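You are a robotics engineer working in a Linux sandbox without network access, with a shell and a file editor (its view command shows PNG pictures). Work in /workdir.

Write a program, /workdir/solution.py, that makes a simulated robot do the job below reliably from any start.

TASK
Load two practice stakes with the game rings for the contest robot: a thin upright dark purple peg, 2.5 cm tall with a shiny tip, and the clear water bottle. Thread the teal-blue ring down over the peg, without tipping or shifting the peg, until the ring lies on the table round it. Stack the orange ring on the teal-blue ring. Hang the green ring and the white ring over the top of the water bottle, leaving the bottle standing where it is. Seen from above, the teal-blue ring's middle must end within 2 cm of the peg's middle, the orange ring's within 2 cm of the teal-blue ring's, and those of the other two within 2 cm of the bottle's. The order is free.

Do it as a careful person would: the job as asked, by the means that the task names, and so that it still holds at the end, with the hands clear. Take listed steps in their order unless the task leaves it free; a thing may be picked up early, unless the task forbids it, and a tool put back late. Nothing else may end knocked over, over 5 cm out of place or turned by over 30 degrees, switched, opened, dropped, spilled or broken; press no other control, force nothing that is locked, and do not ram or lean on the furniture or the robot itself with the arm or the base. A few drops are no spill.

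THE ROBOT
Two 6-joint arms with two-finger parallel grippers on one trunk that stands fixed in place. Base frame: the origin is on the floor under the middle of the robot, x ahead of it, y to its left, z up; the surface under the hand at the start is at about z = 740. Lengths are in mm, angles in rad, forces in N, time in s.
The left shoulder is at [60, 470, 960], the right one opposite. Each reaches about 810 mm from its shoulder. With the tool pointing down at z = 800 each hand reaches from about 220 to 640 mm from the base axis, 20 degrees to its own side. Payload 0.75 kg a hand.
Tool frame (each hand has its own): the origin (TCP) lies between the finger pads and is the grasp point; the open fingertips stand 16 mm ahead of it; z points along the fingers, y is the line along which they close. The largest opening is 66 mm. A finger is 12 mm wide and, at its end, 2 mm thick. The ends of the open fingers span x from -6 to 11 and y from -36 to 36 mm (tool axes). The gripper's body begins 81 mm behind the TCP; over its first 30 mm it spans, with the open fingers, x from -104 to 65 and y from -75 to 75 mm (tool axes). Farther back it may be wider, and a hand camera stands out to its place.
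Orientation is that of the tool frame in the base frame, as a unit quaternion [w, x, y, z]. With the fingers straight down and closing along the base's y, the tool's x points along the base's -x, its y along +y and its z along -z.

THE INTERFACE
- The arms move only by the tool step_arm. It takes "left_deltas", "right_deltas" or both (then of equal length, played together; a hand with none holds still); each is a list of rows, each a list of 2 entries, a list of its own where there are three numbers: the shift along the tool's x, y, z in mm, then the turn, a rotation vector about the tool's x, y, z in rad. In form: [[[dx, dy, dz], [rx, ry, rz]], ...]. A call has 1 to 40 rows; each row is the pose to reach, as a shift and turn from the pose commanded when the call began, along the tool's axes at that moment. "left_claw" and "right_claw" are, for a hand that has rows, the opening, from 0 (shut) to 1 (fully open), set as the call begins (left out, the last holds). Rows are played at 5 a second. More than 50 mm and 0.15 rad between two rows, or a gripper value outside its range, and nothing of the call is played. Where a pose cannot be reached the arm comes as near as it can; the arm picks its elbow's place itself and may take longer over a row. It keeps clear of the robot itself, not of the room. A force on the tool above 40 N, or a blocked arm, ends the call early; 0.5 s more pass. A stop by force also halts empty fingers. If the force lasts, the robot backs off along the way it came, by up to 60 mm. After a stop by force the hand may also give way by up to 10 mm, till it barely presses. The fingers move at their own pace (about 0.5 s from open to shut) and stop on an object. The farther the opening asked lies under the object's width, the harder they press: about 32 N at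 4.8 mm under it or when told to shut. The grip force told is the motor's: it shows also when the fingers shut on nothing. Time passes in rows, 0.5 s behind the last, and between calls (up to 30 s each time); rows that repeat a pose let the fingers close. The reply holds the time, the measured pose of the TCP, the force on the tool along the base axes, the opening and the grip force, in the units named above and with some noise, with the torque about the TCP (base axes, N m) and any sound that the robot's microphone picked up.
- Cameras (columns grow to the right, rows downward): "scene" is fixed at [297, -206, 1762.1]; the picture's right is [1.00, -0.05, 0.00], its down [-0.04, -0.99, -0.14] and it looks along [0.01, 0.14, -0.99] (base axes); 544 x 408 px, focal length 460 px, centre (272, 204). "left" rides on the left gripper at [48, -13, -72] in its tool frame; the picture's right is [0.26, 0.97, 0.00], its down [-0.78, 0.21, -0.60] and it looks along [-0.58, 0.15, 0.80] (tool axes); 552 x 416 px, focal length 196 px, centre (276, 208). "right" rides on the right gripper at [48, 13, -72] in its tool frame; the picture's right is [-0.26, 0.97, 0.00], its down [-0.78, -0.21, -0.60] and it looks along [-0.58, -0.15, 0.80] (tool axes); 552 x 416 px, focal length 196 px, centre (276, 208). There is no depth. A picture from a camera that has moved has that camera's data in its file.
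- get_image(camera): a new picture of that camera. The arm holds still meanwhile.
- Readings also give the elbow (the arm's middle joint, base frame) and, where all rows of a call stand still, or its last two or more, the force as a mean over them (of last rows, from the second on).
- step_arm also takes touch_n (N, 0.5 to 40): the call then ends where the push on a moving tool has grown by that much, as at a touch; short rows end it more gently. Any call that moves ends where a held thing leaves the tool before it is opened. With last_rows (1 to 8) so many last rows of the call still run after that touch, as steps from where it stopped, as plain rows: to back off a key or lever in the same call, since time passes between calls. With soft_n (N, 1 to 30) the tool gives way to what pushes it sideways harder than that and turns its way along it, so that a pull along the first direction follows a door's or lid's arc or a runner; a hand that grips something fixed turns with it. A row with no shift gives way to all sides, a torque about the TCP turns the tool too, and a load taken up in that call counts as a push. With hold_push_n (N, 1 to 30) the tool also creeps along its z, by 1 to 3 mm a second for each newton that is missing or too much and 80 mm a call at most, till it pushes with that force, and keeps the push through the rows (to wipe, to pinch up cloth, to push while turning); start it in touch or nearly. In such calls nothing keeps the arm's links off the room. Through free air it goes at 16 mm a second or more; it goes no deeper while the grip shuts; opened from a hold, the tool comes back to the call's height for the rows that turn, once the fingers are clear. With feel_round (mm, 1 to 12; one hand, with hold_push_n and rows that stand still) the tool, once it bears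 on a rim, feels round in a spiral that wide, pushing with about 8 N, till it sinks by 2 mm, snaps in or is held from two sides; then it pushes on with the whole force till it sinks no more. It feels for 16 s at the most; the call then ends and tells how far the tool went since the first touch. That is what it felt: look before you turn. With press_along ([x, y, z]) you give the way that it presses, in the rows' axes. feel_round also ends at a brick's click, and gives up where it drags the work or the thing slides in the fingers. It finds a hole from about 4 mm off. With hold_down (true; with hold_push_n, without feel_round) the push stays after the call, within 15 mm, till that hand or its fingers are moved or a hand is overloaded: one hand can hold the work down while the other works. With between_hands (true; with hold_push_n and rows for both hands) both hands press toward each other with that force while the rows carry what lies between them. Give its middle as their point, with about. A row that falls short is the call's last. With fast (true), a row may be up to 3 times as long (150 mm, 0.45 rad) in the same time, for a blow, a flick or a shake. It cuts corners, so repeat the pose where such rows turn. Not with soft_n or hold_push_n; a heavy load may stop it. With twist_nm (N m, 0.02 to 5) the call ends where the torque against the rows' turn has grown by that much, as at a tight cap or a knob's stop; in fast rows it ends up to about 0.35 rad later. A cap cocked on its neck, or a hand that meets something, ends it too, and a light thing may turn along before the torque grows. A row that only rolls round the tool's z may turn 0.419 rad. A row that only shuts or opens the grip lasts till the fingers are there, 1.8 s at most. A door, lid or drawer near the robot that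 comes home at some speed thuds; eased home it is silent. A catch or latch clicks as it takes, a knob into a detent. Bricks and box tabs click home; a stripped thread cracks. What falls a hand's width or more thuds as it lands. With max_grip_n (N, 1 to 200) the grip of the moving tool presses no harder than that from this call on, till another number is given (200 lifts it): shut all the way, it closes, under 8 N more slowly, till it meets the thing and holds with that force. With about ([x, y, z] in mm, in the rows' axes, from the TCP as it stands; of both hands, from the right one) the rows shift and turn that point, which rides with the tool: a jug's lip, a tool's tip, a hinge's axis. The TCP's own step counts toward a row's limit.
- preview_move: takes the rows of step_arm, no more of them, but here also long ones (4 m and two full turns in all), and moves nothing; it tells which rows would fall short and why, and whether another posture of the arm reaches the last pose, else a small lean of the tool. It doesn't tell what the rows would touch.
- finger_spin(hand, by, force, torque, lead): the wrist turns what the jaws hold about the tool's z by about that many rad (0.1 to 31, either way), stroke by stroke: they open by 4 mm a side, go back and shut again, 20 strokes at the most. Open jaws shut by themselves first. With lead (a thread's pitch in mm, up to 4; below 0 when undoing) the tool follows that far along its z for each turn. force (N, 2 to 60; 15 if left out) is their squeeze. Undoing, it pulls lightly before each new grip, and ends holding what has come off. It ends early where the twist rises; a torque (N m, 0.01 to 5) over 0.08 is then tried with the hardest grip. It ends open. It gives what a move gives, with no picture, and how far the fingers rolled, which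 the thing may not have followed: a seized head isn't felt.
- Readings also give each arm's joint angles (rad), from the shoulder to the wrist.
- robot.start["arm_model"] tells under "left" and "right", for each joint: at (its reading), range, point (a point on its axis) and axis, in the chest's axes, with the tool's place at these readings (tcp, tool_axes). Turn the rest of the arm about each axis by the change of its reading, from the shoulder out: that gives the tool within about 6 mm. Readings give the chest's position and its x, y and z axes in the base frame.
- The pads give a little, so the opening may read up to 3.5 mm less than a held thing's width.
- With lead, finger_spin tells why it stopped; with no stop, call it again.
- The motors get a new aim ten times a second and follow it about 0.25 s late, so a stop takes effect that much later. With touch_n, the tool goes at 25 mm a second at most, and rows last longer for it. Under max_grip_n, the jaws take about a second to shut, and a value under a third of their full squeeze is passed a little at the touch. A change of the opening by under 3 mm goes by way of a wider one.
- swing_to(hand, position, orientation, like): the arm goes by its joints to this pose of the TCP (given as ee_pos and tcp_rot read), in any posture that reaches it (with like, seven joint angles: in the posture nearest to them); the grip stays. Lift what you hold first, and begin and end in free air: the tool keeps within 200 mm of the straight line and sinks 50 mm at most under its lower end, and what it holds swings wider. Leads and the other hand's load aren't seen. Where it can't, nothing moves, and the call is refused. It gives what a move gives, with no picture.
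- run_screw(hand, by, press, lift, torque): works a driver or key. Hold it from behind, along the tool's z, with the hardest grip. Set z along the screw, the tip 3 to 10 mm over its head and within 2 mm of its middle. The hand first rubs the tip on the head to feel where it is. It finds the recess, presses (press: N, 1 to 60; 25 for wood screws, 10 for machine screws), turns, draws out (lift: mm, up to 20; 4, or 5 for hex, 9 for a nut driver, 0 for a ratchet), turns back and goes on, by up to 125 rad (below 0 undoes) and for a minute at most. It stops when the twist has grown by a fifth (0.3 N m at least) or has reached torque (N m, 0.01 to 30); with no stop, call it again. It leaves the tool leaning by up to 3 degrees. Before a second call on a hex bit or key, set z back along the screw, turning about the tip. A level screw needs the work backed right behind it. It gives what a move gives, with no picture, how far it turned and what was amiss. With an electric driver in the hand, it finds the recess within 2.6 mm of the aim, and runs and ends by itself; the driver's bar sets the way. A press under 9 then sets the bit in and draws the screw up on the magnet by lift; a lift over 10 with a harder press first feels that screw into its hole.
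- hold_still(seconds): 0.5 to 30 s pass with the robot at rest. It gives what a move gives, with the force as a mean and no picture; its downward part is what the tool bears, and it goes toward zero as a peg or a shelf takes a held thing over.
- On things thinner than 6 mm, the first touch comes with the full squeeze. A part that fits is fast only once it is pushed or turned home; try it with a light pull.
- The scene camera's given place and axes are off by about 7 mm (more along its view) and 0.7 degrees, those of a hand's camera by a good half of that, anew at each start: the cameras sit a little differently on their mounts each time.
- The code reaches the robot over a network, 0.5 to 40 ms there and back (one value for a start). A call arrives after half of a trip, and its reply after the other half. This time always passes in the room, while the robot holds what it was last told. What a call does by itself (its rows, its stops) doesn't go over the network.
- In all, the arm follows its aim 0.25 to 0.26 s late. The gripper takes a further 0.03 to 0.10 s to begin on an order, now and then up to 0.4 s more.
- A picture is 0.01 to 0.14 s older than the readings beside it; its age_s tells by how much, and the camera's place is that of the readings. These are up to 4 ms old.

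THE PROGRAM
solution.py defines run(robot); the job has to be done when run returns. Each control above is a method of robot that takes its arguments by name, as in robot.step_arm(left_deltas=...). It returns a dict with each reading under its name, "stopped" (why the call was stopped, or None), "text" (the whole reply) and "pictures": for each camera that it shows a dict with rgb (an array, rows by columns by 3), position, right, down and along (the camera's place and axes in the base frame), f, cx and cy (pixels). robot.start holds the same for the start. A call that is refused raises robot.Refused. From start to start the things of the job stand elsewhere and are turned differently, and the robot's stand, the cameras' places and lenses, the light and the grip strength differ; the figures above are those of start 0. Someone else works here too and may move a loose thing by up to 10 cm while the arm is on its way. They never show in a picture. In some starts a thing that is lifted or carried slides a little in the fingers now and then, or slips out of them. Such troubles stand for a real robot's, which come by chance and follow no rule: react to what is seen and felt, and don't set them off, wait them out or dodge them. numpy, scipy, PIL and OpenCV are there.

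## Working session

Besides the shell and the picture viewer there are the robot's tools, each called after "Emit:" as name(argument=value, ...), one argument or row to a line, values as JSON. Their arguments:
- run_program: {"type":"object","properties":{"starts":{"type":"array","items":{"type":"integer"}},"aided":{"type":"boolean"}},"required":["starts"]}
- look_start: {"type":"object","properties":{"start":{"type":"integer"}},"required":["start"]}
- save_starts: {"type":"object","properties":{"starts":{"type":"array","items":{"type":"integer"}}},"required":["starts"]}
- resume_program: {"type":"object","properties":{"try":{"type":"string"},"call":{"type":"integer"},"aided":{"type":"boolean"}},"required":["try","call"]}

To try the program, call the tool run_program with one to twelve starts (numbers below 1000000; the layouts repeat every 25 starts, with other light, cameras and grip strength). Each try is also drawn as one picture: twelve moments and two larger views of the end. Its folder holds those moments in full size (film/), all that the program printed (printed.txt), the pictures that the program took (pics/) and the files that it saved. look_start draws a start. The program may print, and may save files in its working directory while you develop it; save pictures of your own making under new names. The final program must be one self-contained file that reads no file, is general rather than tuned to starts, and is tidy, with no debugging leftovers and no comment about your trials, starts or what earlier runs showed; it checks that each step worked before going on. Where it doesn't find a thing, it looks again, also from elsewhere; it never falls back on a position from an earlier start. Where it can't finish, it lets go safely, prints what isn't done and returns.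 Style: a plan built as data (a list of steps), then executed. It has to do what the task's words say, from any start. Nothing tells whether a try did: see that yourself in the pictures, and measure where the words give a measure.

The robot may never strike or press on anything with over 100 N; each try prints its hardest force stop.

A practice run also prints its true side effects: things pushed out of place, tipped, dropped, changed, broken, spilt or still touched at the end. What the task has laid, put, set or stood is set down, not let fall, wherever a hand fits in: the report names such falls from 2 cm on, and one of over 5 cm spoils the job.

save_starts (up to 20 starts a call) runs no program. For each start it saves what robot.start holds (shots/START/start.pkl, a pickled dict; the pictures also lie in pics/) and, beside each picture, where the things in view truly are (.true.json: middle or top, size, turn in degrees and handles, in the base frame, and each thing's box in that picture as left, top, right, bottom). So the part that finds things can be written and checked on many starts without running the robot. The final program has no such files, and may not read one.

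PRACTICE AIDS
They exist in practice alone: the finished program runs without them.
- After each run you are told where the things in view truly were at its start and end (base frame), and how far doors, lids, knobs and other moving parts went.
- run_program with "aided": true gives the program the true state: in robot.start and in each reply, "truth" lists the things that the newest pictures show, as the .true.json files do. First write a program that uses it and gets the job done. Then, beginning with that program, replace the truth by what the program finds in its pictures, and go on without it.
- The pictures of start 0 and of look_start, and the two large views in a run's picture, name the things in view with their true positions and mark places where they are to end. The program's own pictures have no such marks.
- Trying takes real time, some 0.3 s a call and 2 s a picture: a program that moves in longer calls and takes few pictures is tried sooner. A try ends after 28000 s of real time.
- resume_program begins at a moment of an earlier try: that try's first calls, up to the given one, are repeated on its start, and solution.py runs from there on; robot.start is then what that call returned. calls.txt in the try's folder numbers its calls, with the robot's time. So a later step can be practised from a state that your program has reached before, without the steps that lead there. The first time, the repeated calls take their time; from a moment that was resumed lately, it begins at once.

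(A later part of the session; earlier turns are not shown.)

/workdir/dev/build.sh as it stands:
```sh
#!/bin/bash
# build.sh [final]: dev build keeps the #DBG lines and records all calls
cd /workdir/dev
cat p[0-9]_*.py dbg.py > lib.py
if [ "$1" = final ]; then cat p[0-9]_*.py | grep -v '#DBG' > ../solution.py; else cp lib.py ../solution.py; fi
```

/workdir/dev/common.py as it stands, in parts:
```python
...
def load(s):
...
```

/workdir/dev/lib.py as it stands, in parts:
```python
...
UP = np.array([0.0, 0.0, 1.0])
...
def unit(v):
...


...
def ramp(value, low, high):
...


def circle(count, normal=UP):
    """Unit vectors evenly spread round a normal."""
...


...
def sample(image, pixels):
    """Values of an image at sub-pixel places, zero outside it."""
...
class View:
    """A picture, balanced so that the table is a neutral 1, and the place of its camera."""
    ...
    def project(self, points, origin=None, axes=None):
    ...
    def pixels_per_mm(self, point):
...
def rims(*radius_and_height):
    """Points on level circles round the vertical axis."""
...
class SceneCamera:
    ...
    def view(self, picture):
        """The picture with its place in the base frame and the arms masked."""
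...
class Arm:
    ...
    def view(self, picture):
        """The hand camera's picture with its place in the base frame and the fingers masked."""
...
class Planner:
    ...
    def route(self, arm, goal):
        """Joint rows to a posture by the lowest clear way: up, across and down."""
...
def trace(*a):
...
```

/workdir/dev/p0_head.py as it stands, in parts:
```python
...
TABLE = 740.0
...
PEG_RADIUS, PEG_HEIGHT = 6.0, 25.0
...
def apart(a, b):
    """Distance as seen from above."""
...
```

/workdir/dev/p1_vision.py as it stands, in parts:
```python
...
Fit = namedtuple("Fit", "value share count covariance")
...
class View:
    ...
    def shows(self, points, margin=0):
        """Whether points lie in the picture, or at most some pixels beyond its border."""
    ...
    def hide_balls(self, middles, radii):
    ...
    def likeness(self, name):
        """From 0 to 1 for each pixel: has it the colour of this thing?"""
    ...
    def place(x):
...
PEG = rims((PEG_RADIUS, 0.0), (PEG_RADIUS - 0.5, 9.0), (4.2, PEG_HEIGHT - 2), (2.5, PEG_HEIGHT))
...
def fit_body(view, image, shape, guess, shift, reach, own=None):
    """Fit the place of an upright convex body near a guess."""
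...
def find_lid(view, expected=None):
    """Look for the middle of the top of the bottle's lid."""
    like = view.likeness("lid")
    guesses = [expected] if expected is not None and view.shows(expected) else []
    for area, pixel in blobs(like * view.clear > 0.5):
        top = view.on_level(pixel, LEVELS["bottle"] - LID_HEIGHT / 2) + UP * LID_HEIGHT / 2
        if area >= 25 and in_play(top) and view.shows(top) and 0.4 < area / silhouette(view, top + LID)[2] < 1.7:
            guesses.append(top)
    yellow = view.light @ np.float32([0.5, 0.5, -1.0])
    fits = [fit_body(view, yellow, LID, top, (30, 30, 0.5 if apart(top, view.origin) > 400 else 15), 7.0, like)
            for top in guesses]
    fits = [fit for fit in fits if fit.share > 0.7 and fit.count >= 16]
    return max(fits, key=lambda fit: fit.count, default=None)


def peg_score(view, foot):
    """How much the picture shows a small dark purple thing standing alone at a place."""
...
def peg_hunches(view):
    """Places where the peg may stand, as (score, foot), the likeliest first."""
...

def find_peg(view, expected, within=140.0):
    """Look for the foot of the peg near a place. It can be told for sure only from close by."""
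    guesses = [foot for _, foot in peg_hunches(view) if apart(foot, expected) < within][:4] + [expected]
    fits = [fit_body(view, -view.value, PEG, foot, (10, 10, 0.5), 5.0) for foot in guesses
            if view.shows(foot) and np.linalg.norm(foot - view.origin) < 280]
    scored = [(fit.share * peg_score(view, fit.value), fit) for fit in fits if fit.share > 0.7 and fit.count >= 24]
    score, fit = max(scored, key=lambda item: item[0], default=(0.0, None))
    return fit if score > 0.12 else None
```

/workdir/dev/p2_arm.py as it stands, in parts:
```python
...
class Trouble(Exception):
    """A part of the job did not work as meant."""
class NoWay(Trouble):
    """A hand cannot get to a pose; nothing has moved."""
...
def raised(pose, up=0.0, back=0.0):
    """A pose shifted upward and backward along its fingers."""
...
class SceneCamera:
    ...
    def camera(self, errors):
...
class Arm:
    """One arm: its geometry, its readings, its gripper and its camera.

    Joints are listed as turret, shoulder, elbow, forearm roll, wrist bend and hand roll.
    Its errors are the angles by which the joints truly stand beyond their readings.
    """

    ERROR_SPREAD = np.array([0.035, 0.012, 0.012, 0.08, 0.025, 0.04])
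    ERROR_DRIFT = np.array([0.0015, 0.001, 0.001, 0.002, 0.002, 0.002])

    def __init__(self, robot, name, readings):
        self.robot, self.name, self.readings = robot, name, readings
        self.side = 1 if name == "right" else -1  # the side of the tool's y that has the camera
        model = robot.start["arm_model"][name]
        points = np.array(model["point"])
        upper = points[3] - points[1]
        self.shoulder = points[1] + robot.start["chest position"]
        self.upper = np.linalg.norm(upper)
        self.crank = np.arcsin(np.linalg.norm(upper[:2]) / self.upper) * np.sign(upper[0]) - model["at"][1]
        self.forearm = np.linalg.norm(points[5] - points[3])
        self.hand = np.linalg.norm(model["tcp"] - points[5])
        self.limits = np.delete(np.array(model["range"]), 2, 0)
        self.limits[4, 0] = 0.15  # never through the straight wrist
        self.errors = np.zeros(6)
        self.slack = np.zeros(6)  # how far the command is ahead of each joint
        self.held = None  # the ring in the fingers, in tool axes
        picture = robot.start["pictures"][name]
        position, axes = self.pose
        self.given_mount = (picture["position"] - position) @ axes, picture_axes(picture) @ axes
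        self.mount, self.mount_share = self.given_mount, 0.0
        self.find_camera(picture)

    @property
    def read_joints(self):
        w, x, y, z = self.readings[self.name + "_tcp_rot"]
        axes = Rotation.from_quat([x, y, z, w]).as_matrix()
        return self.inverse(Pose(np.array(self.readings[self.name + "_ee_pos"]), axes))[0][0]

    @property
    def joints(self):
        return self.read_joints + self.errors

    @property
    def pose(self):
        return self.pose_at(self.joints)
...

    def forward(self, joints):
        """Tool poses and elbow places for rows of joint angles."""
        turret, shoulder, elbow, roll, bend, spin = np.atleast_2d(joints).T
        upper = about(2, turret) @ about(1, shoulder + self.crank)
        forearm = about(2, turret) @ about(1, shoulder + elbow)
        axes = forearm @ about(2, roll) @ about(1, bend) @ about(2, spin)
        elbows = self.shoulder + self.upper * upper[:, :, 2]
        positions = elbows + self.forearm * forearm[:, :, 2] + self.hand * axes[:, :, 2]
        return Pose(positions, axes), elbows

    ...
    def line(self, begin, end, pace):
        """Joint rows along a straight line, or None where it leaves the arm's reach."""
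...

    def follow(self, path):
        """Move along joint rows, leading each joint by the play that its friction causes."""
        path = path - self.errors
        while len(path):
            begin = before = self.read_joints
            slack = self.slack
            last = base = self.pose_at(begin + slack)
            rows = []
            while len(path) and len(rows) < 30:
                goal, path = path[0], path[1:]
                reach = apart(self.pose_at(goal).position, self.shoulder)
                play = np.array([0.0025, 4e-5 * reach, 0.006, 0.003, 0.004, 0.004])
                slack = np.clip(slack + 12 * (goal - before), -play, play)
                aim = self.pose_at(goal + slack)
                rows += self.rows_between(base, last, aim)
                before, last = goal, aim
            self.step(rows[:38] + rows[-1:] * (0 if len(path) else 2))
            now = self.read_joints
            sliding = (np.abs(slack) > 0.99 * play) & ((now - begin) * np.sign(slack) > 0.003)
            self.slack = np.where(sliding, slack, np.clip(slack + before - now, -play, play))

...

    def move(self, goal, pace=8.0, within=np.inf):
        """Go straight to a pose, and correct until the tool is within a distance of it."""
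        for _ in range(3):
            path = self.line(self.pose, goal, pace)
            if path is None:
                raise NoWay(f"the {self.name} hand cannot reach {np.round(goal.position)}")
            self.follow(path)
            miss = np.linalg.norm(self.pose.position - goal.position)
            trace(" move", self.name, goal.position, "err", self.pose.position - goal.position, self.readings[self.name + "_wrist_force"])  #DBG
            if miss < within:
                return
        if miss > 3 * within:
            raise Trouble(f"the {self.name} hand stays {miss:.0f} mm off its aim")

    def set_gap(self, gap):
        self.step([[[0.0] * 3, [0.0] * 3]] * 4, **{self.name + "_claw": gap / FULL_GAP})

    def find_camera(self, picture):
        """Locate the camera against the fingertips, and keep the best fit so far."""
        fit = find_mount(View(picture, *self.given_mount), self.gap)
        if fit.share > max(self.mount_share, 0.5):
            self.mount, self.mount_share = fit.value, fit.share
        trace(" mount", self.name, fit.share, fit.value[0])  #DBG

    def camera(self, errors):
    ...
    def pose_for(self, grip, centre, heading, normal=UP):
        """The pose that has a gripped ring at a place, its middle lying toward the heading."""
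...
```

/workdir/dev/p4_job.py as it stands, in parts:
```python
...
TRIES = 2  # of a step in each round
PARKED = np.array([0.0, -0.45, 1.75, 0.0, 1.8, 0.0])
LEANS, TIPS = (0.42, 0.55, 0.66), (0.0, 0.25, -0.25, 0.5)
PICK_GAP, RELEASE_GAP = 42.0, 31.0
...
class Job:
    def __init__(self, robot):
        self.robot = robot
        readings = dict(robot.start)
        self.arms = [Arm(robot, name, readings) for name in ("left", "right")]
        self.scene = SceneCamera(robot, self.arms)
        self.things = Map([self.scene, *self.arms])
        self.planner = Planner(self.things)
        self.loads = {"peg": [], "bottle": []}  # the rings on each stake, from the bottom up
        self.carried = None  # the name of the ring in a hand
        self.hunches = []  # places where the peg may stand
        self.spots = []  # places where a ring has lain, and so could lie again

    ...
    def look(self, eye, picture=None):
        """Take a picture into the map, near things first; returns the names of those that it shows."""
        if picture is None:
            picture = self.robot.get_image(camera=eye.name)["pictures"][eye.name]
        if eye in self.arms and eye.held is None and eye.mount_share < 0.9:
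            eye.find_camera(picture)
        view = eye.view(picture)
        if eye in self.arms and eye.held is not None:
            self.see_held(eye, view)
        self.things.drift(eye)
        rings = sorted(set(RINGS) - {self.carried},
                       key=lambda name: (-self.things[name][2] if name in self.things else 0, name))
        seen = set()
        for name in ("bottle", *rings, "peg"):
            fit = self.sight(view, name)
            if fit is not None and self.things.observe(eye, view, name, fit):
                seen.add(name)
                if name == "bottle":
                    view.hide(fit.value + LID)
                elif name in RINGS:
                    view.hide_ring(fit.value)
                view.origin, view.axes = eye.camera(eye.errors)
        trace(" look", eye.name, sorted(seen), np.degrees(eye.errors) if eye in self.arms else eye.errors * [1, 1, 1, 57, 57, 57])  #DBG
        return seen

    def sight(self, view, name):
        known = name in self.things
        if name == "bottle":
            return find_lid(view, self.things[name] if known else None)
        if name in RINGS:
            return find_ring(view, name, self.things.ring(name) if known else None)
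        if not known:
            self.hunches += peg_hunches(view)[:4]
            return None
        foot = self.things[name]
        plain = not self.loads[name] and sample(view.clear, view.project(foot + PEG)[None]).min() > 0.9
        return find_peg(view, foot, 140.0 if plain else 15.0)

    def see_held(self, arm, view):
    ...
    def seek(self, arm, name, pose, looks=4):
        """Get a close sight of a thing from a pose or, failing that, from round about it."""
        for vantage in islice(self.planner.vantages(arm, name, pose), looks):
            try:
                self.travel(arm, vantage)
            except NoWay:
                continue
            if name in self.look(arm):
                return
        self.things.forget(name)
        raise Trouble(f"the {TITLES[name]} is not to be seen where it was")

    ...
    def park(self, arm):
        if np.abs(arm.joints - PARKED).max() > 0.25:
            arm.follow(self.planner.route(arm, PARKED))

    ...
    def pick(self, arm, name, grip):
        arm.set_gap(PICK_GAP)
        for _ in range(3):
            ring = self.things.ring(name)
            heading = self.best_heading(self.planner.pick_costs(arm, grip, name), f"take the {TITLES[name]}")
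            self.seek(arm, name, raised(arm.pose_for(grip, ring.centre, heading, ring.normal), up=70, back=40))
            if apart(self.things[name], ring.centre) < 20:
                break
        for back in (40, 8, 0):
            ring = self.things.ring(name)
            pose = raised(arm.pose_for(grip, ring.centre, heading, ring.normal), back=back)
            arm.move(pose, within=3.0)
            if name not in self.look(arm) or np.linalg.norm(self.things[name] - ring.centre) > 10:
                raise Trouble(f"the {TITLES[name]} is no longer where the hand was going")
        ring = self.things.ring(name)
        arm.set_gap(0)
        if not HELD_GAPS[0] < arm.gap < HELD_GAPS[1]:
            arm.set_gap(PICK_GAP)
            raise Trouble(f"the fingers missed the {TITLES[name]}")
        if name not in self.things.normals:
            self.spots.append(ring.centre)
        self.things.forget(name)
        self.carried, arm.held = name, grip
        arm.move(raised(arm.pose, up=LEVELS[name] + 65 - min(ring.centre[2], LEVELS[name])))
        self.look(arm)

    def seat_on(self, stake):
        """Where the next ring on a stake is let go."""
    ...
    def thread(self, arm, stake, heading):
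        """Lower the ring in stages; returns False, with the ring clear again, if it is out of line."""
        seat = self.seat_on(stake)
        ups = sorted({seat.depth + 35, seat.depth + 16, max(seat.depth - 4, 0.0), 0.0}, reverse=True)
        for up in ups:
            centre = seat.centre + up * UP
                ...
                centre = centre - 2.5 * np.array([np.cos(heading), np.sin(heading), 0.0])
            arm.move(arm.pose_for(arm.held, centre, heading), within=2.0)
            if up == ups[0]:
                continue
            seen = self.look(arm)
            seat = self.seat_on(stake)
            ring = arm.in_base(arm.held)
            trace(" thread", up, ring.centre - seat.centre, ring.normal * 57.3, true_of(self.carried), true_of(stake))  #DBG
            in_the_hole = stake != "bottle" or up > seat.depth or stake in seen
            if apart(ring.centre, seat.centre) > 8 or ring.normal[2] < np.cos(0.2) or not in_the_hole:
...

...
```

View /workdir/dev/h.png

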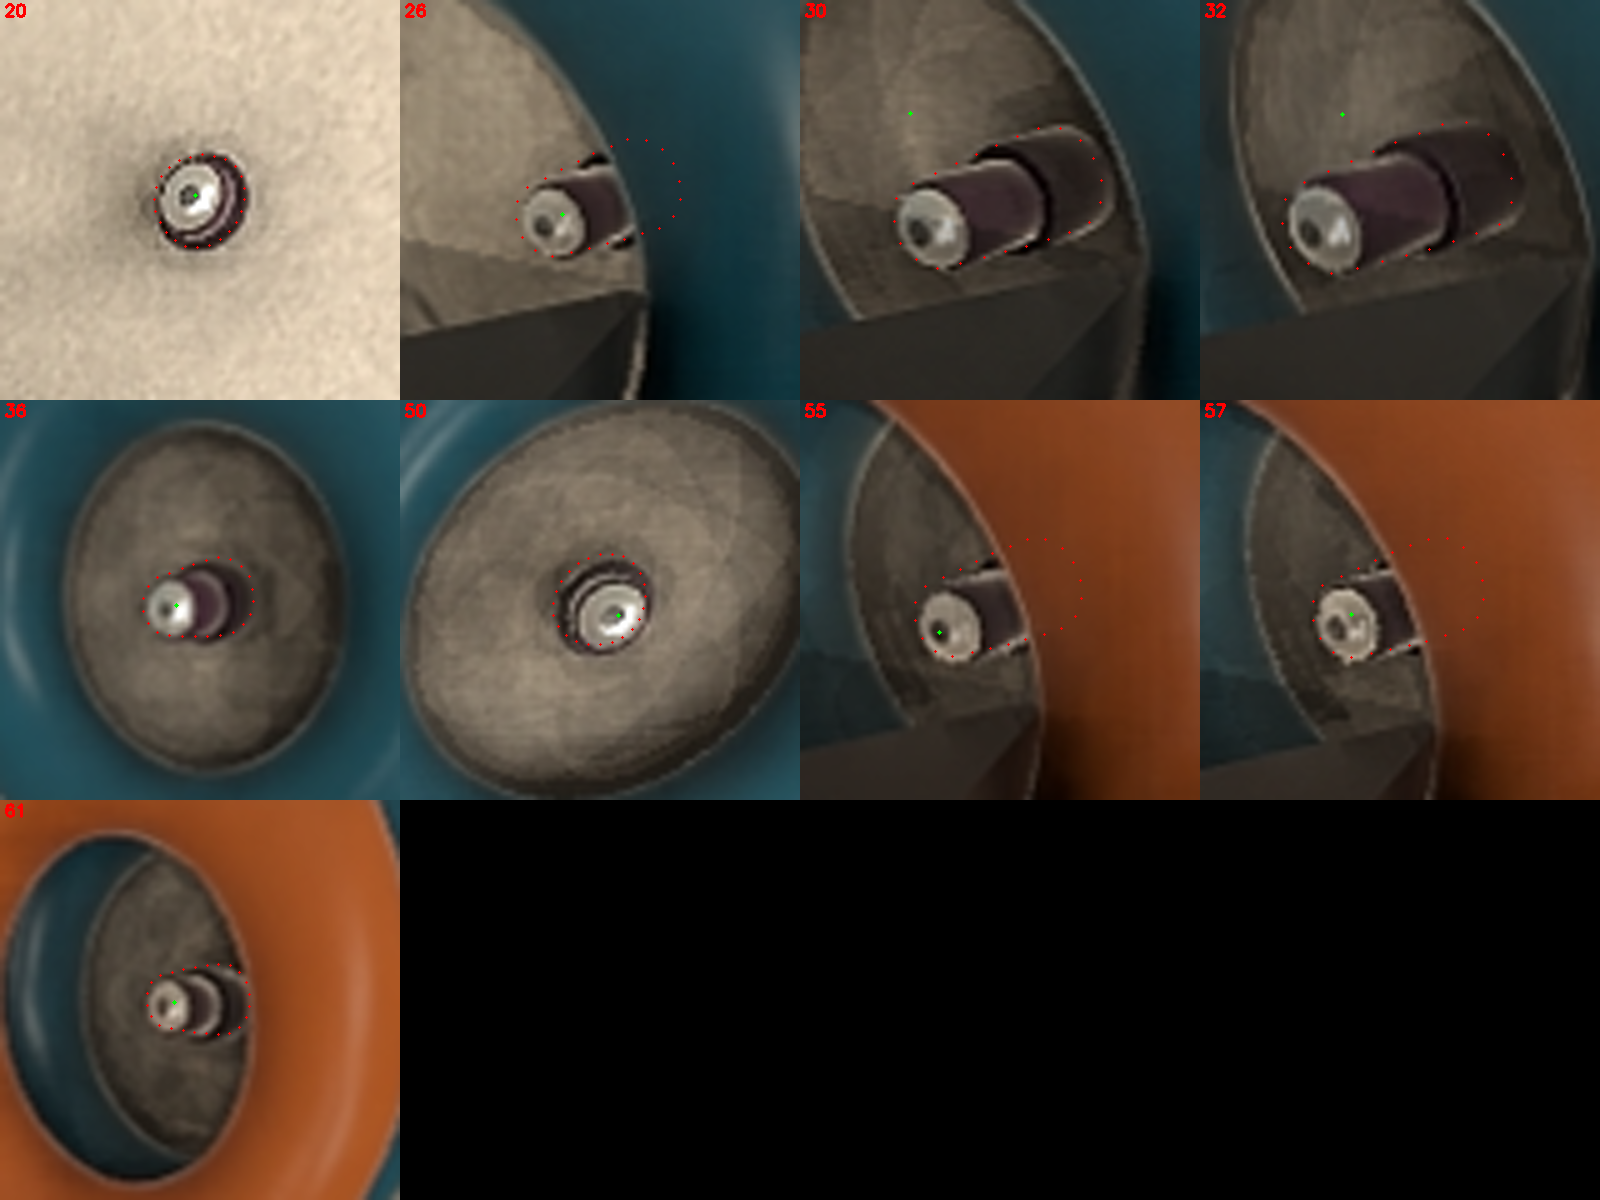

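```bash
cd /workdir/dev && cat > t_tip.py <<'EOF'
import sys,pickle; sys.path.insert(0,'/workdir/dev')
import numpy as np
import lib; from lib import *
L=pickle.load(open('looks_007_start7.pkl','rb')); ims=[]
def mk(e,name):
    v=View(e['pic'],e[name]['origin'],e[name]['axes']); v.clear=e[name]['clear'].astype(np.float32); return v
def tip(view,foot):
    steps=np.arange(-10.,10.1,1.)
    feet=foot+np.stack(np.meshgrid(steps,steps,[0.]),-1).reshape(-1,3)
    def at(radius,height): return sample(view.value,view.project(feet[:,None]+rims((radius,height))[::3]))
    tip=np.percentile(at(2.5,24),25,axis=1)
    body=np.percentile(at(4.8,13),30,axis=1)
    around=np.median(at(9.5,22),axis=1)
    c=np.minimum(1-body/np.maximum(tip,.05),2*(1-body/np.maximum(around,.05)))*ramp(tip/np.maximum(around,.05),.6,1.1)
    return feet[c.argmax()],c.max(),tip[c.argmax()],body[c.argmax()],around[c.argmax()]
for i in(20,26,30,32,36,50,55,57,61):
    e=L[i]; v=mk(e,'peg'); foot=e['peg']['place']; f,*c=tip(v,foot); print(i,f-foot,np.round(np.array(c)*100),'decoy',[round(float(tip(v,foot+d)[1]),2) for d in np.array([[20,0,0],[0,20,0],[-20,0,0],[0,-20,0],[80,0,0]])])
# empty holes
for i,n in((9,'teal'),(11,'teal'),(13,'teal'),(39,'orange'),(41,'orange'),(43,'orange'),(66,'green'),(68,'green'),(142,'white'),(144,'white')):
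    e=L[i]; v=mk(e,n); foot=e[n]['place']*[1,1,0]+740*UP; f,*c=tip(v,foot); print(i,n,f-foot,np.round(np.array(c)*100))
EOF
python t_tip.py
```

```text
20 [-1. -1.  0.] [44. 81. 34. 83.] decoy [0.08, 0.08, 0.04, 0.04, 0.0]
26 [-5. -1.  0.] [41. 50. 30. 44.] decoy [0.35, 0.13, 0.26, 0.23, 0.34]
30 [-1. -3.  0.] [79. 53. 11. 36.] decoy [0.23, 0.3, 0.29, 0.46, 0.02]
32 [-1. -3.  0.] [73. 60. 17. 34.] decoy [0.24, 0.41, 0.25, 0.55, 0.0]
36 [-1. -2.  0.] [60. 58. 23. 47.] decoy [0.17, 0.38, 0.26, 0.18, 0.03]
50 [0. 0. 0.] [62. 68. 26. 61.] decoy [0.08, 0.11, 0.16, 0.14, 0.0]
55 [ 0. -2.  0.] [15. 42. 33. 35.] decoy [0.08, 0.26, 0.25, -0.0, 0.0]
57 [-2.  1.  0.] [ 9. 39. 32. 34.] decoy [0.12, 0.27, 0.22, -0.0, 0.0]
61 [-2. -1.  0.] [55. 53. 24. 34.] decoy [0.31, 0.25, 0.06, 0.02, 0.0]
9 teal [  8. -10.   0.] [ 9. 67. 60. 63.]
11 teal [-10.  10.   0.] [14. 26. 19. 31.]
13 teal [-9. 10.  0.] [25. 29. 20. 29.]
39 orange [-10. -10.   0.] [-0. 21. 45. 56.]
41 orange [-10.  10.   0.] [18. 42. 22. 54.]
43 orange [-10.   7.   0.] [51. 51. 22. 49.]
66 green [ 10. -10.   0.] [  8. 115. 105. 111.]
68 green [-10.  10.   0.] [ 7. 25. 17. 35.]
142 white [-10. -10.   0.] [-0. 21. 46. 59.]
144 white [-10.  10.   0.] [ 8. 34. 28. 42.]
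```

```bash
cd /workdir/dev && python - <<'EOF'
s=open('p1_vision.py').read()
old=s[s.index("def find_peg("):]
new='''def find_tip(view, expected):
    """In the shade of a ring the peg shows by its shiny tip alone: look for that close to a place."""
    steps = np.arange(-10.0, 10.1, 1.0)
    feet = expected + np.stack(np.meshgrid(steps, steps, [0.0]), -1).reshape(-1, 3)
    tip, beside = (view.project(feet[:, None] + rims((radius, PEG_HEIGHT - 1))[::4]) for radius in (2.2, 7.5))
    contrast = sample(view.value, tip).mean(1) - np.percentile(sample(view.value, beside), 85, axis=1)
    contrast *= sample(view.clear, tip).min(1) > 0.9
    return Fit(feet[contrast.argmax()], 0.8, 0, 0.5 * np.eye(3)) if contrast.max() > 0.15 else None


def find_peg(view, expected):
    """Look for the foot of the peg at a place and, if that is in plain sight, round about it.

    The peg can be told for sure only from close by.
    """

    def best_of(feet, least):
        fits = [fit_body(view, -view.value, PEG, foot, (10, 10, 0.5), 5.0) for foot in feet if is_close(foot)]
        scored = [(fit.share * peg_score(view, fit.value), fit) for fit in fits if fit.share > 0.7 and fit.count >= 24]
        score, fit = max(scored, key=lambda item: item[0], default=(0.0, None))
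        return fit if score > least else None

    def is_close(foot):
        return view.shows(foot) and np.linalg.norm(foot - view.origin) < 280

    hunches = [foot for _, foot in peg_hunches(view)]
    fit = best_of([expected] + [foot for foot in hunches if apart(foot, expected) < 25], 0.12)
    if fit is None and is_close(expected):
        fit = find_tip(view, expected)
    if fit is None and sample(view.clear, view.project(expected + PEG)[None]).min() > 0.9:
        fit = best_of([foot for foot in hunches if apart(foot, expected) < 140][:4], 0.2)
    return fit
'''
s=s.replace(old,new)
s=s.replace('''    fits = [fit for fit in fits if fit.share > 0.7 and fit.count >= 16]
    return max(fits, key=lambda fit: fit.count, default=None)
''','''    fits = [fit for fit in fits if fit.share > 0.7 and fit.count >= 14]
    return max(fits, key=lambda fit: fit.count, default=None)


def shows_lid(view, top):
    """Whether the lid's colour covers a good part of the place where its top should be."""
    return sample(view.likeness("lid"), view.project(top + rims((6, 0), (12, 0)))[None]).mean() > 0.25
''')
open('p1_vision.py','w').write(s)

s=open('p2_arm.py').read()
old=s[s.index("    def move(self"):s.index("    def set_gap")]
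new='''    def move(self, goal, pace=8.0, within=(np.inf, np.inf)):
        """Go straight to a pose, and correct until the tool is near enough: sideways and in height."""
        for lead in (1.0, 0.9, 0.8, 0.7):
            path = self.line(self.pose, goal, pace)
            if path is None:
                raise NoWay(f"the {self.name} hand cannot reach {np.round(goal.position)}")
            self.follow(path, lead)
            miss = self.pose.position - goal.position
            trace(" move", self.name, goal.position, "err", miss, self.readings[self.name + "_wrist_force"])  #DBG
            if abs(miss[2]) < within[1]:
                if np.linalg.norm(miss[:2]) < within[0]:
                    return
                goal = raised(goal, up=miss[2])
        if np.linalg.norm(miss[:2]) > within[0] + 5 or abs(miss[2]) > within[1] + 6:
            raise Trouble(f"the {self.name} hand stays {np.linalg.norm(miss):.0f} mm off its aim")

'''
s=s.replace(old,new)
s=s.replace('''    def follow(self, path):
        """Move along joint rows, leading each joint by the play that its friction causes."""''','''    def follow(self, path, lead=1.0):
        """Move along joint rows, leading each joint by (a share of) the play that its friction causes."""''')
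s=s.replace('''                slack = np.clip(slack + 12 * (goal - before), -play, play)
''','''                led = np.clip(slack + 12 * (goal - before), -lead * play, lead * play)
                slack = np.where((led - slack) * (goal - before) > 0, led, np.clip(slack, -play, play))
''')
s=s.replace("sliding = (np.abs(slack) > 0.99 * play) &","sliding = (np.abs(slack) > 0.99 * lead * play) &")
s=s.replace('''        self.held = None  # the ring in the fingers, in tool axes
''','''        self.held = None  # the ring in the fingers, in tool axes
        self.parking = self.find_parking(View(robot.start["pictures"]["scene"]))
''')
s=s.replace('''    def find_camera(self, picture):''','''    def find_parking(self, scene):
        """The resting posture that hides least of the table from the fixed camera."""
        xs, ys = np.arange(230.0, 620.0, 30.0), np.arange(-360.0, 380.0, 30.0)
        table = scene.project(np.stack(np.meshgrid(xs, ys, [TABLE]), -1).reshape(1, -1, 3))

        def in_sight(posture):
            middles, radii = self.body(posture)
            scene.clear[:] = 1
            scene.hide_balls(middles[0], 1.3 * radii)
            return round(sample(scene.clear, table).mean(), 1)

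        return max(self.PARKINGS * [-self.side, 1, 1, 1, 1, 1], key=in_sight)

    def find_camera(self, picture):''')
s=s.replace('''    ERROR_DRIFT = np.array([0.0015, 0.001, 0.001, 0.002, 0.002, 0.002])
''','''    ERROR_DRIFT = np.array([0.0015, 0.001, 0.001, 0.002, 0.002, 0.002])
    PARKINGS = np.array([[0.0, -0.45, 1.75, 0.0, 1.8, 0.0], [0.0, -1.0, 2.2, 0.0, 1.6, 0.0],
                         [0.8, -0.8, 2.1, 0.0, 1.6, 0.0], [-0.8, -0.8, 2.1, 0.0, 1.6, 0.0]])
''')
s=s.replace('''    def forward(self, joints):''','''    @property
    def is_parked(self):
        return np.abs(self.joints - self.parking).max() < 0.25

    def forward(self, joints):''')
open('p2_arm.py','w').write(s)

s=open('p4_job.py').read()
s=s.replace("PARKED = np.array([0.0, -0.45, 1.75, 0.0, 1.8, 0.0])\n","")
s=s.replace('''        if np.abs(arm.joints - PARKED).max() > 0.25:
            arm.follow(self.planner.route(arm, PARKED))''','''        if not arm.is_parked:
            arm.follow(self.planner.route(arm, arm.parking))''')
s=s.replace("            if np.abs(arm.joints - PARKED).max() > 0.25:\n","            if not arm.is_parked:\n")
s=s.replace('''        foot = self.things[name]
        plain = not self.loads[name] and sample(view.clear, view.project(foot + PEG)[None]).min() > 0.9
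        return find_peg(view, foot, 140.0 if plain else 15.0)
''','''        return find_peg(view, self.things[name])
''')
s=s.replace("            arm.move(pose, within=3.0)\n            if name not","            arm.move(pose, within=(3.0, 6.0 if back > 10 else 3.0))\n            if name not")
s=s.replace("        arm.move(pose, within=3.0)\n        self.let_go","        arm.move(pose, within=(5.0, 3.0))\n        self.let_go")
s=s.replace("arm.move(arm.pose_for(arm.held, centre, heading), within=2.0)","arm.move(arm.pose_for(arm.held, centre, heading), within=(2.5, 5.0 if up else 2.5) if up < ups[0] else (4.0, 9.0))")
s=s.replace("            seen = self.look(arm)\n            seat = self.seat_on(stake)","            self.look(arm)\n            seat = self.seat_on(stake)")
s=s.replace("up > seat.depth or stake in seen","up > seat.depth or shows_lid(self.last_view, self.things[stake])")
s=s.replace("        view = eye.view(picture)\n","        view = self.last_view = eye.view(picture)\n")
s=s.replace("        self.hunches = []  #","        self.last_view = None\n        self.hunches = []  #")
open('p4_job.py','w').write(s)
EOF
./build.sh && python t_start.py 2>&1 | tail -5 | cut -c1-200
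```

```text
36 b   8 t   4 o   4 g  10 w   8 peg   8 v0.67 true v0.67 rival0.37 [ 0.4 -0.2 -0.1 -3.3  0.   0.4] [-0.2  0.2  0.2  3.6  0.3 -0.7]
37 b   0 t   5 o   5 g   2 w   4 peg   2 v0.73 true v0.73 rival0.28 [0.1 0.2 0.3 0.2 1.  0.1] [-0.5  0.1  0.1  0.4  0.7 -0.5]
38 b   1 t   2 o   3 g   0 w   1 peg 340 v0.27 true v0.24 rival0.27 [ 0.1  0.1  0.1 -2.1  0.5 -0.2] [ 0.3 -0.1  0.  -0.7  0.4 -0.6]
39 b   4 t   5 o   5 g   3 w   1 peg   7 v0.52 true v0.52 rival0.22 [ 0.  -0.1 -0.1  2.9 -0.5  0. ] [-1.3 -0.2 -0.1  3.8 -0.6  2.8]
37.26146602630615
```

Emit:
run_program(
  starts=[7,0,3],
  aided=true,
)

```text
start 7: the program ran to its end; ended at 203 s after 113 calls; force stops 0; side effects: none; picture: runs/008_start7/film.png
truly, at the start (base frame, mm): game ring middle [487.0, 309.0, 753.0], turned -95.0 degrees; side table top [560.0, 20.0, 740.0], turned -90.0 degrees; game ring middle [252.0, 218.0, 753.0], turned 102.0 degrees; game ring middle [420.0, -311.0, 753.0], turned 53.0 degrees; water bottle middle [507.0, -102.0, 846.0], turned -27.0 degrees; game ring middle [287.0, -101.0, 753.0], turned 18.0 degrees; stepped spacer stack middle [373.0, 68.0, 752.0], turned -90.0 degrees; lid middle [507.0, -102.0, 950.0], turned -27.0 degrees; build log middle [400.0, 480.0, 746.0], turned -90.0 degrees
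truly, at the end (base frame, mm): game ring middle [373.0, 69.0, 753.0], turned -155.0 degrees; game ring middle [373.0, 69.0, 779.0], turned 23.0 degrees; game ring middle [507.0, -102.0, 898.0], turned -89.0 degrees; water bottle middle [507.0, -102.0, 846.0], turned -27.0 degrees; game ring middle [506.0, -104.0, 924.0], turned -151.0 degrees; stepped spacer stack middle [373.0, 68.0, 752.0], turned -90.0 degrees; outlet tester middle [296.0, -491.0, 753.0], turned -60.0 degrees; build log middle [400.0, 480.0, 746.0], turned -90.0 degrees; sponge middle [407.0, -470.0, 756.0]; vice jaw middle [190.0, 750.0, 810.0], slid to 0.0 (shut 0.0, open 80.0)
truly, parts that move: vice jaw slides from 0 (shut) to 80 (open) mm: 0 at the start, 0 to 0 on the way, 0 at the end; lift stick turns from -24 (shut) to 24 (open) degrees: -0 at the start, -0 to -0 on the way, -0 at the end; desk lamp switch slides from 0 (shut) to 2 (open) mm: -0 at the start, -0 to -0 on the way, -0 at the end; surface cleaner trigger turns from 0 (shut) to 20 (open) degrees: -0 at the start, -0 to -0 on the way, -0 at the end
All four rings are on their stakes.

start 0: the program ran to its end; ended at 293 s after 158 calls; force stops 0; side effects: none; picture: runs/008_start0/film.png
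truly, at the start (base frame, mm): game ring middle [436.0, 226.0, 753.0], turned 7.0 degrees; game ring middle [262.0, 257.0, 753.0], turned -99.0 degrees; game ring middle [296.0, -331.0, 753.0], turned -67.0 degrees; water bottle middle [506.0, -6.0, 846.0], turned 116.0 degrees; game ring middle [328.0, -61.0, 753.0], turned 70.0 degrees; stepped spacer stack middle [343.0, 112.0, 752.0], turned -90.0 degrees; lid middle [506.0, -6.0, 950.0], turned 116.0 degrees
truly, at the end (base frame, mm): game ring middle [343.0, 111.0, 753.0], turned 30.0 degrees; game ring middle [344.0, 112.0, 779.0], turned -169.0 degrees; game ring middle [506.0, -6.0, 895.0], turned 131.0 degrees; water bottle middle [506.0, -6.0, 846.0], turned 116.0 degrees; game ring middle [504.0, -4.0, 921.0], turned 81.0 degrees; stepped spacer stack middle [343.0, 112.0, 752.0], turned -90.0 degrees; outlet tester middle [296.0, -491.0, 753.0], turned -60.0 degrees; build log middle [400.0, 480.0, 746.0], turned -90.0 degrees; sponge middle [450.0, -389.0, 756.0]; vice jaw middle [190.0, 750.0, 810.0], slid to 0.0 (shut 0.0, open 80.0); lift stick middle [426.0, -713.0, 797.0], turned to -0.0 degrees (shut -24.0, open 24.0)
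truly, parts that move: vice jaw slides from 0 (shut) to 80 (open) mm: 0 at the start, 0 to 0 on the way, 0 at the end; lift stick turns from -24 (shut) to 24 (open) degrees: -0 at the start, -0 to -0 on the way, -0 at the end; surface cleaner trigger turns from 0 (shut) to 20 (open) degrees: -0 at the start, -0 to -0 on the way, -0 at the end; drive stick turns from -24 (shut) to 24 (open) degrees: 0 at the start, 0 to 0 on the way, 0 at the end
Trouble: the hand has no room to load the peg
Trouble: the hand has no room to lay the ring down
Trouble: the hand has no room to lay the ring down
Trouble: the teal-blue ring is nowhere to be seen
All four rings are on their stakes.

start 3: the program ran to its end; ended at 211 s after 113 calls; force stops 0; side effects: none; picture: runs/008_start3/film.png
truly, at the start (base frame, mm): game ring middle [459.0, 184.0, 753.0], turned -69.0 degrees; side table top [560.0, 20.0, 740.0], turned -90.0 degrees; game ring middle [275.0, 126.0, 753.0], turned -152.0 degrees; game ring middle [291.0, -266.0, 753.0], turned -83.0 degrees; water bottle middle [606.0, -189.0, 846.0], turned 45.0 degrees; game ring middle [300.0, -61.0, 753.0], turned -30.0 degrees; stepped spacer stack middle [529.0, 81.0, 752.0], turned -90.0 degrees; lid middle [606.0, -189.0, 950.0], turned 44.0 degrees
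truly, at the end (base frame, mm): game ring middle [529.0, 81.0, 753.0], turned -172.0 degrees; side table top [560.0, 20.0, 740.0], turned -90.0 degrees; game ring middle [529.0, 82.0, 779.0], turned 41.0 degrees; game ring middle [606.0, -189.0, 896.0], turned 64.0 degrees; water bottle middle [606.0, -189.0, 846.0], turned 44.0 degrees; game ring middle [605.0, -190.0, 922.0], turned 159.0 degrees; stepped spacer stack middle [529.0, 81.0, 752.0], turned -90.0 degrees; outlet tester middle [296.0, -491.0, 753.0], turned -60.0 degrees; build log middle [400.0, 480.0, 746.0], turned -90.0 degrees; sponge middle [490.0, -470.0, 756.0]; lift stick middle [426.0, -713.0, 797.0], turned to -0.0 degrees (shut -24.0, open 24.0)
truly, parts that move: vice jaw slides from 0 (shut) to 80 (open) mm: 0 at the start, 0 to 0 on the way, 0 at the end; lift stick turns from -24 (shut) to 24 (open) degrees: -0 at the start, -0 to -0 on the way, -0 at the end; surface cleaner trigger turns from 0 (shut) to 20 (open) degrees: -0 at the start, -0 to -0 on the way, -0 at the end; desk lamp switch slides from 0 (shut) to 2 (open) mm: -0 at the start, -0 to -0 on the way, -0 at the end
All four rings are on their stakes.
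```

View /workdir/runs/008_start7/film.png

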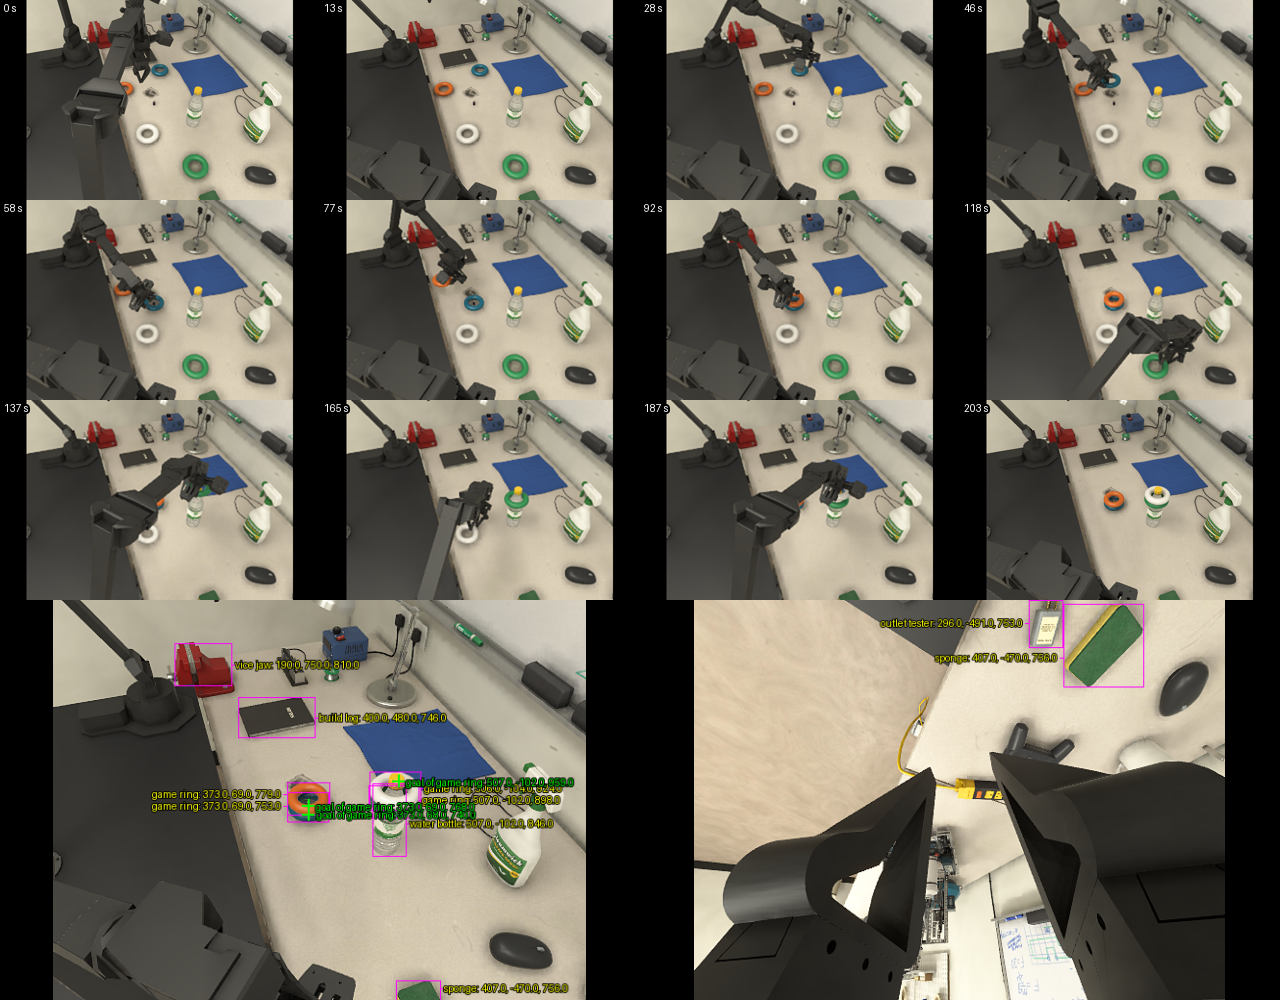

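```bash
cd /workdir/runs && sed -n 30,100p 008_start0/trace.txt | cut -c1-200; grep -h "thread 0.0\|LEFT" 008_start7/trace.txt 008_start3/trace.txt | cut -c1-200
```

```text
[3]   s green d1015 s0.89 n107 chi0 [ 295.8 -324.7  752.7] off [-0.2  6.3 -0. ]
[3]  look scene ['bottle', 'green', 'orange', 'teal', 'white'] [-2.   0.6 -1.2 -0.  -0.2  0.2]
[3]  hunch [340.6 114.5 740. ] 0.42 off [-2.4  2.5  0.5]
[3]  route left 0 0 50.98 45.0
[6]  mount left 0.94 [ 50.6 -11.  -78.3]
[6]   l orange d300 s0.94 n102 chi1 [260.9 260.2 752.8] off [-1.1  3.2  0.1]
[6]   l peg d210 s1.00 n48 chi0 [342.8 114.9 740. ] off [-0.2  2.9  0.5]
[6]  look left ['orange', 'peg'] [-0.1  0.2  0.  -0.3 -0.7 -0.4]
[6] STEP Step(ring='teal', stake='peg', after=None) left 2.68 [  0.  -23.4 -52.3]
[7]  route left 0 70 48.29 45.0
[9]   l teal d207 s0.91 n109 chi1 [438.4 227.9 752.8] off [2.4 1.9 0.1]
[9]   l white d215 s0.65 n45 chi2405 [310.3  -9.1 753.4] off [-17.7  51.9   0.7]
[9]   l white d215 s0.65 n45 chi2 [369.5 159.7 752.7] off [ 41.5 220.7  -0. ]
[9]  anew white [369.5 159.7 752.7] None
[9]  look left ['teal', 'white'] [ 0.1  0.2  0.  -0.3 -0.9  0.1]
[10]  move left [445.8 169.9 798.4] err [ 2.1 -0.5  2.4] [-12.5, 12.0, 3.4]
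[11]   l teal d156 s0.82 n84 chi0 [438.9 227.6 752.8] off [2.9 1.6 0.1]
[11]   l peg d212 s0.83 n40 chi0 [346.1 114.3 740. ] off [3.1 2.3 0.5]
[11]  look left ['peg', 'teal'] [ 0.1  0.2  0.  -0.1 -1.1  0.2]
[12]  move left [444.7 182.5 769.2] err [-0.7 -0.5  0.1] [1.9, -4.0, 3.9]
[13]   l teal d124 s0.95 n90 chi0 [439.7 227.5 752.8] off [3.7 1.5 0.1]
[13]   l peg d192 s0.85 n41 chi0 [346.3 114.  740. ] off [3.3 2.  0.5]
[13]  look left ['peg', 'teal'] [ 0.   0.2  0.1 -0.1 -1.1  0.2]
[14]  move left [444.4 185.5 762. ] err [ 0.8 -0.7  0.7] [3.9, -5.3, 7.1]
[15]   l teal d118 s0.96 n90 chi0 [439.9 227.3 752.8] off [3.9 1.3 0.1]
[15]   l white d157 s0.65 n62 chi2 [372.4 159.6 752.4] off [ 44.4 220.6  -0.3]
[15]  look left ['teal', 'white'] [ 0.   0.1  0.1 -0.1 -1.2  0.1]
[17]  move left [445.6 184.8 827.9] err [-0.8  1.2 -3.5] [0.1, -0.3, -9.0]
[18]  held 1.0 76 [  2.3 -34.   25.7] [  0.4 -23.2 -52.4] off [3.9 1.4 0.4] gap 25.3
[18]  look left [] [ 0.   0.1  0.1 -0.1 -1.2  0.1]
[18] TROUBLE the hand has no room to load the peg
[19]  move left [444.8 186.  854.4] err [-1.1  0.5 -0.4] [-0.6, 0.1, -8.4]
[19] TROUBLE the hand has no room to lay the ring down
[20]  move left [443.7 186.5 884. ] err [0.6 0.2 0. ] [-0.4, -0.6, -9.2]
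[20] TROUBLE the hand has no room to lay the ring down
[20]  route left 0 70 70.78 45.0
[23]   s bottle d867 s1.00 n48 chi0 [508.9  -4.  956. ] 
[23]   s orange d1111 s0.93 n112 chi0 [265.8 258.4 752.7] off [3.8 1.4 0. ]
[23]   s green d1015 s0.90 n108 chi0 [ 299.8 -328.3  752.7] off [ 3.8  2.7 -0. ]
[23]   s white d1019 s0.98 n118 chi1901 [327.5  88.4 750.3] off [ -0.5 149.4  -2.4]
[23]   s white d1019 s0.98 n118 chi0 [332.  -59.4 752.7] off [ 4.   1.6 -0. ]
[23]  anew white [332.  -59.4 752.7] None
[23]  look scene ['bottle', 'green', 'orange', 'white'] [-0.6 -0.  -1.5  0.2 -0.1  0.4]
[23]  route left 0 0 106.85 45.0
[25]  held 0.96 74 [  2.2 -34.   25.5] [  0.9 -22.9 -52.5] off [ 3.7  2.5 -0.5] tilt 4 gap 25.3
[25]   l bottle d342 s1.00 n48 chi0 [509.3  -4.2 956. ] off [ 3.3  1.8 -0.5]
[25]   l orange d370 s0.99 n119 chi0 [266.3 258.1 752.7] off [4.3 1.1 0. ]
[25]   l white d427 s0.95 n40 chi0 [332.2 -59.2 752.7] off [ 4.2  1.8 -0. ]
[25]  look left ['bottle', 'orange', 'white'] [-0.   0.1 -0.  -0.1 -1.3  0.2]
[25]  route left 0 0 92.54 45.0
[27]  held 0.99 75 [  2.2 -34.   26.3] [  0.6 -22.5 -52.7] off [4.1 1.  0.5] tilt 5 gap 25.3
[27]   l orange d404 s0.98 n118 chi0 [266.5 258.  752.8] off [4.5 1.  0.1]
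[27]  look left ['orange'] [ 0.   0.1 -0.  -0.1 -1.3  0.2]
[27]  route left 0 0 57.81 45.0
[29]  held 0.96 74 [  2.6 -34.   25.6] [  0.2 -23.4 -52.3] off [3.2 0.5 0.1] tilt 6 gap 25.3
[29]   l orange d382 s0.97 n116 chi0 [266.7 258.2 752.8] off [4.7 1.2 0.1]
[29]  look left ['orange'] [ 0.   0.1 -0.  -0.1 -1.3  0.2]
[29]  route left 0 0 59.88 45.0
[31]  held 0.94 73 [  3.3 -32.7  27.6] [ -1.8 -26.  -51. ] off [4.1 0.7 0.1] tilt 7 gap 24.6
[31]   l orange d374 s0.91 n109 chi0 [266.7 258.2 752.8] off [4.7 1.2 0.1]
[31]  look left ['orange'] [ 0.   0.1 -0.  -0.1 -1.3  0.3]
[31]  route left 0 0 137.14 45.0
[32]  route right 0 0 204.89 45.0
[34]   r bottle d312 s1.00 n48 chi1 [509.   -4.2 955.9] off [ 3.   1.8 -0.6]
[34]   r white d371 s1.00 n120 chi1 [329.3 -61.6 752.6] off [ 1.3 -0.6 -0.1]
[34]  look right ['bottle', 'white'] [ 0.2  0.4  0.1 -1.3  1.  -2.7]
[34]  route right 0 0 135.5 45.0
[36]   r bottle d223 s1.00 n24 chi1 [504.2  -8.4 955.9] off [-1.8 -2.4 -0.6]
[36]   r white d373 s0.99 n119 chi0 [326.7 -61.7 752.6] off [-1.3 -0.7 -0.1]
[36]  look right ['bottle', 'white'] [ 0.2  0.3  0.  -1.   1.3 -2.4]
[36]  route right 0 0 131.0 45.0
[28]  thread 0.0 [-0.8  2.5 -0.4] [ 0.  -0.1 57.3] (array([373.,  70., 755.]), 0) (array([373.,  68., 752.]), 0)
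[32] LEFT (array([373.,  69., 753.]), 0) (array([373.,  68., 752.]), 0)
[51]  thread 0.0 [ 0.1 -1.4  0.2] [-0.   0.4 57.3] (array([373.,  69., 781.]), 0) (array([373.,  68., 752.]), 0)
[55] LEFT (array([373.,  69., 779.]), 0) (array([373.,  68., 752.]), 0)
[79]  thread 0.0 [-1.1 -2.   0.3] [-0.4  0.2 57.3] (array([ 506., -104.,  920.]), 0) (array([ 507., -102.,  950.]), 0)
[83] LEFT (array([ 506., -101.,  898.]), 4) (array([ 507., -102.,  950.]), 0)
[106]  thread 0.0 [-2.  -1.9 -0.4] [-0.6  0.1 57.3] (array([ 506., -104.,  926.]), 0) (array([ 507., -102.,  950.]), 0)
[110] LEFT (array([ 506., -104.,  924.]), 3) (array([ 507., -102.,  950.]), 0)
[28]  thread 0.0 [ 0.4 -0.4  0.9] [-0.9  0.2 57.3] (array([530.,  80., 755.]), 1) (array([529.,  81., 752.]), 0)
[32] LEFT (array([529.,  81., 753.]), 0) (array([529.,  81., 752.]), 0)
[53]  thread 0.0 [ 0.   1.3 -0.8] [ 0.4 -0.4 57.3] (array([529.,  82., 780.]), 1) (array([529.,  81., 752.]), 0)
[57] LEFT (array([529.,  82., 779.]), 0) (array([529.,  81., 752.]), 0)
[80]  thread 0.0 [-1.  -0.9  0.1] [-0.1  0.9 57.3] (array([ 605., -190.,  919.]), 0) (array([ 606., -189.,  950.]), 0)
[84] LEFT (array([ 606., -189.,  896.]), 1) (array([ 606., -189.,  950.]), 0)
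[107]  thread 0.0 [-2.4 -0.6 -2.5] [-0.1  1.  57.3] (array([ 604., -190.,  923.]), 1) (array([ 606., -189.,  950.]), 0)
[111] LEFT (array([ 605., -190.,  922.]), 0) (array([ 606., -189.,  950.]), 0)
```

```bash
cd /workdir/dev && python show.py 008_start0 9 15 && cp h.png h1.png && python replay.py 008_start3 113 | cut -c1-300 && cat > t_prof.py <<'EOF'
import sys,pickle; sys.path.insert(0,'/workdir/dev')
import numpy as np
import lib; from lib import *
ims=[]
for run in('008_start3','007_start7'):
  L=pickle.load(open(f'looks_{run}.pkl','rb'))
  c=[]
  for i,e in L.items():
    if e['pic'] is None or e['bottle']['place'] is None: continue
    v=View(e['pic'],e['bottle']['origin'],e['bottle']['axes']); top=e['bottle']['place']
    if v.shows(top-40*UP,-15) and i<75:
        r=top-50*UP-v.origin; c.append((abs(unit(r)[2])+np.linalg.norm(r)/600,i,v,top,e))
  for _,i,v,top,e in sorted(c,key=lambda x:x[0])[:2]:
    cpx=v.project(top-45*UP); h=55*v.pixels_per_mm(top-45*UP)*1.3; k=520/(2*int(h)); h=int(h)
    im=cv2.resize(cv2.getRectSubPix(e['pic']['rgb'],(2*h,2*h),tuple(cpx)),(520,520),interpolation=cv2.INTER_CUBIC)
    side=unit(np.cross(top-v.origin,UP))
    for d in range(0,100,10):
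        for r,col in((15,(0,0,255)),(20,(255,0,0)),(25,(0,160,0)),(30,(0,0,0))):
            for s in(-1,1): cv2.circle(im,tuple(((v.project(top-d*UP+s*r*side)-cpx+h)*k).astype(int).tolist()),2,col,-1)
    print(run,i,unit(top-v.origin),np.linalg.norm(top-v.origin)); ims.append(im)
while len(ims)<3: ims.append(ims[0]*0)
a=np.hstack(ims[:3])[...,::-1]; b=cv2.imread('h1.png')[:,:1560]
cv2.imwrite('h.png',np.vstack([a,b]))
EOF
python t_prof.py
```

```text
All four rings are on their stakes.
[0, 3, 5, 9, 11, 13, 15, 18, 21, 24, 26, 28, 32, 36, 38, 40, 42, 45, 48, 51, 53, 57, 61, 63, 65, 67, 70, 73, 76, 78, 80, 84, 88, 90, 92, 94, 97, 100, 103, 105, 107, 111, 113]
008_start3 73 [ 0.3  0.1 -1. ] 212.67544211401204
008_start3 3 [ 0.1 -0.5 -0.9] 841.0492390147087
007_start7 3 [ 0.4  0.6 -0.7] 873.9771739301192
```

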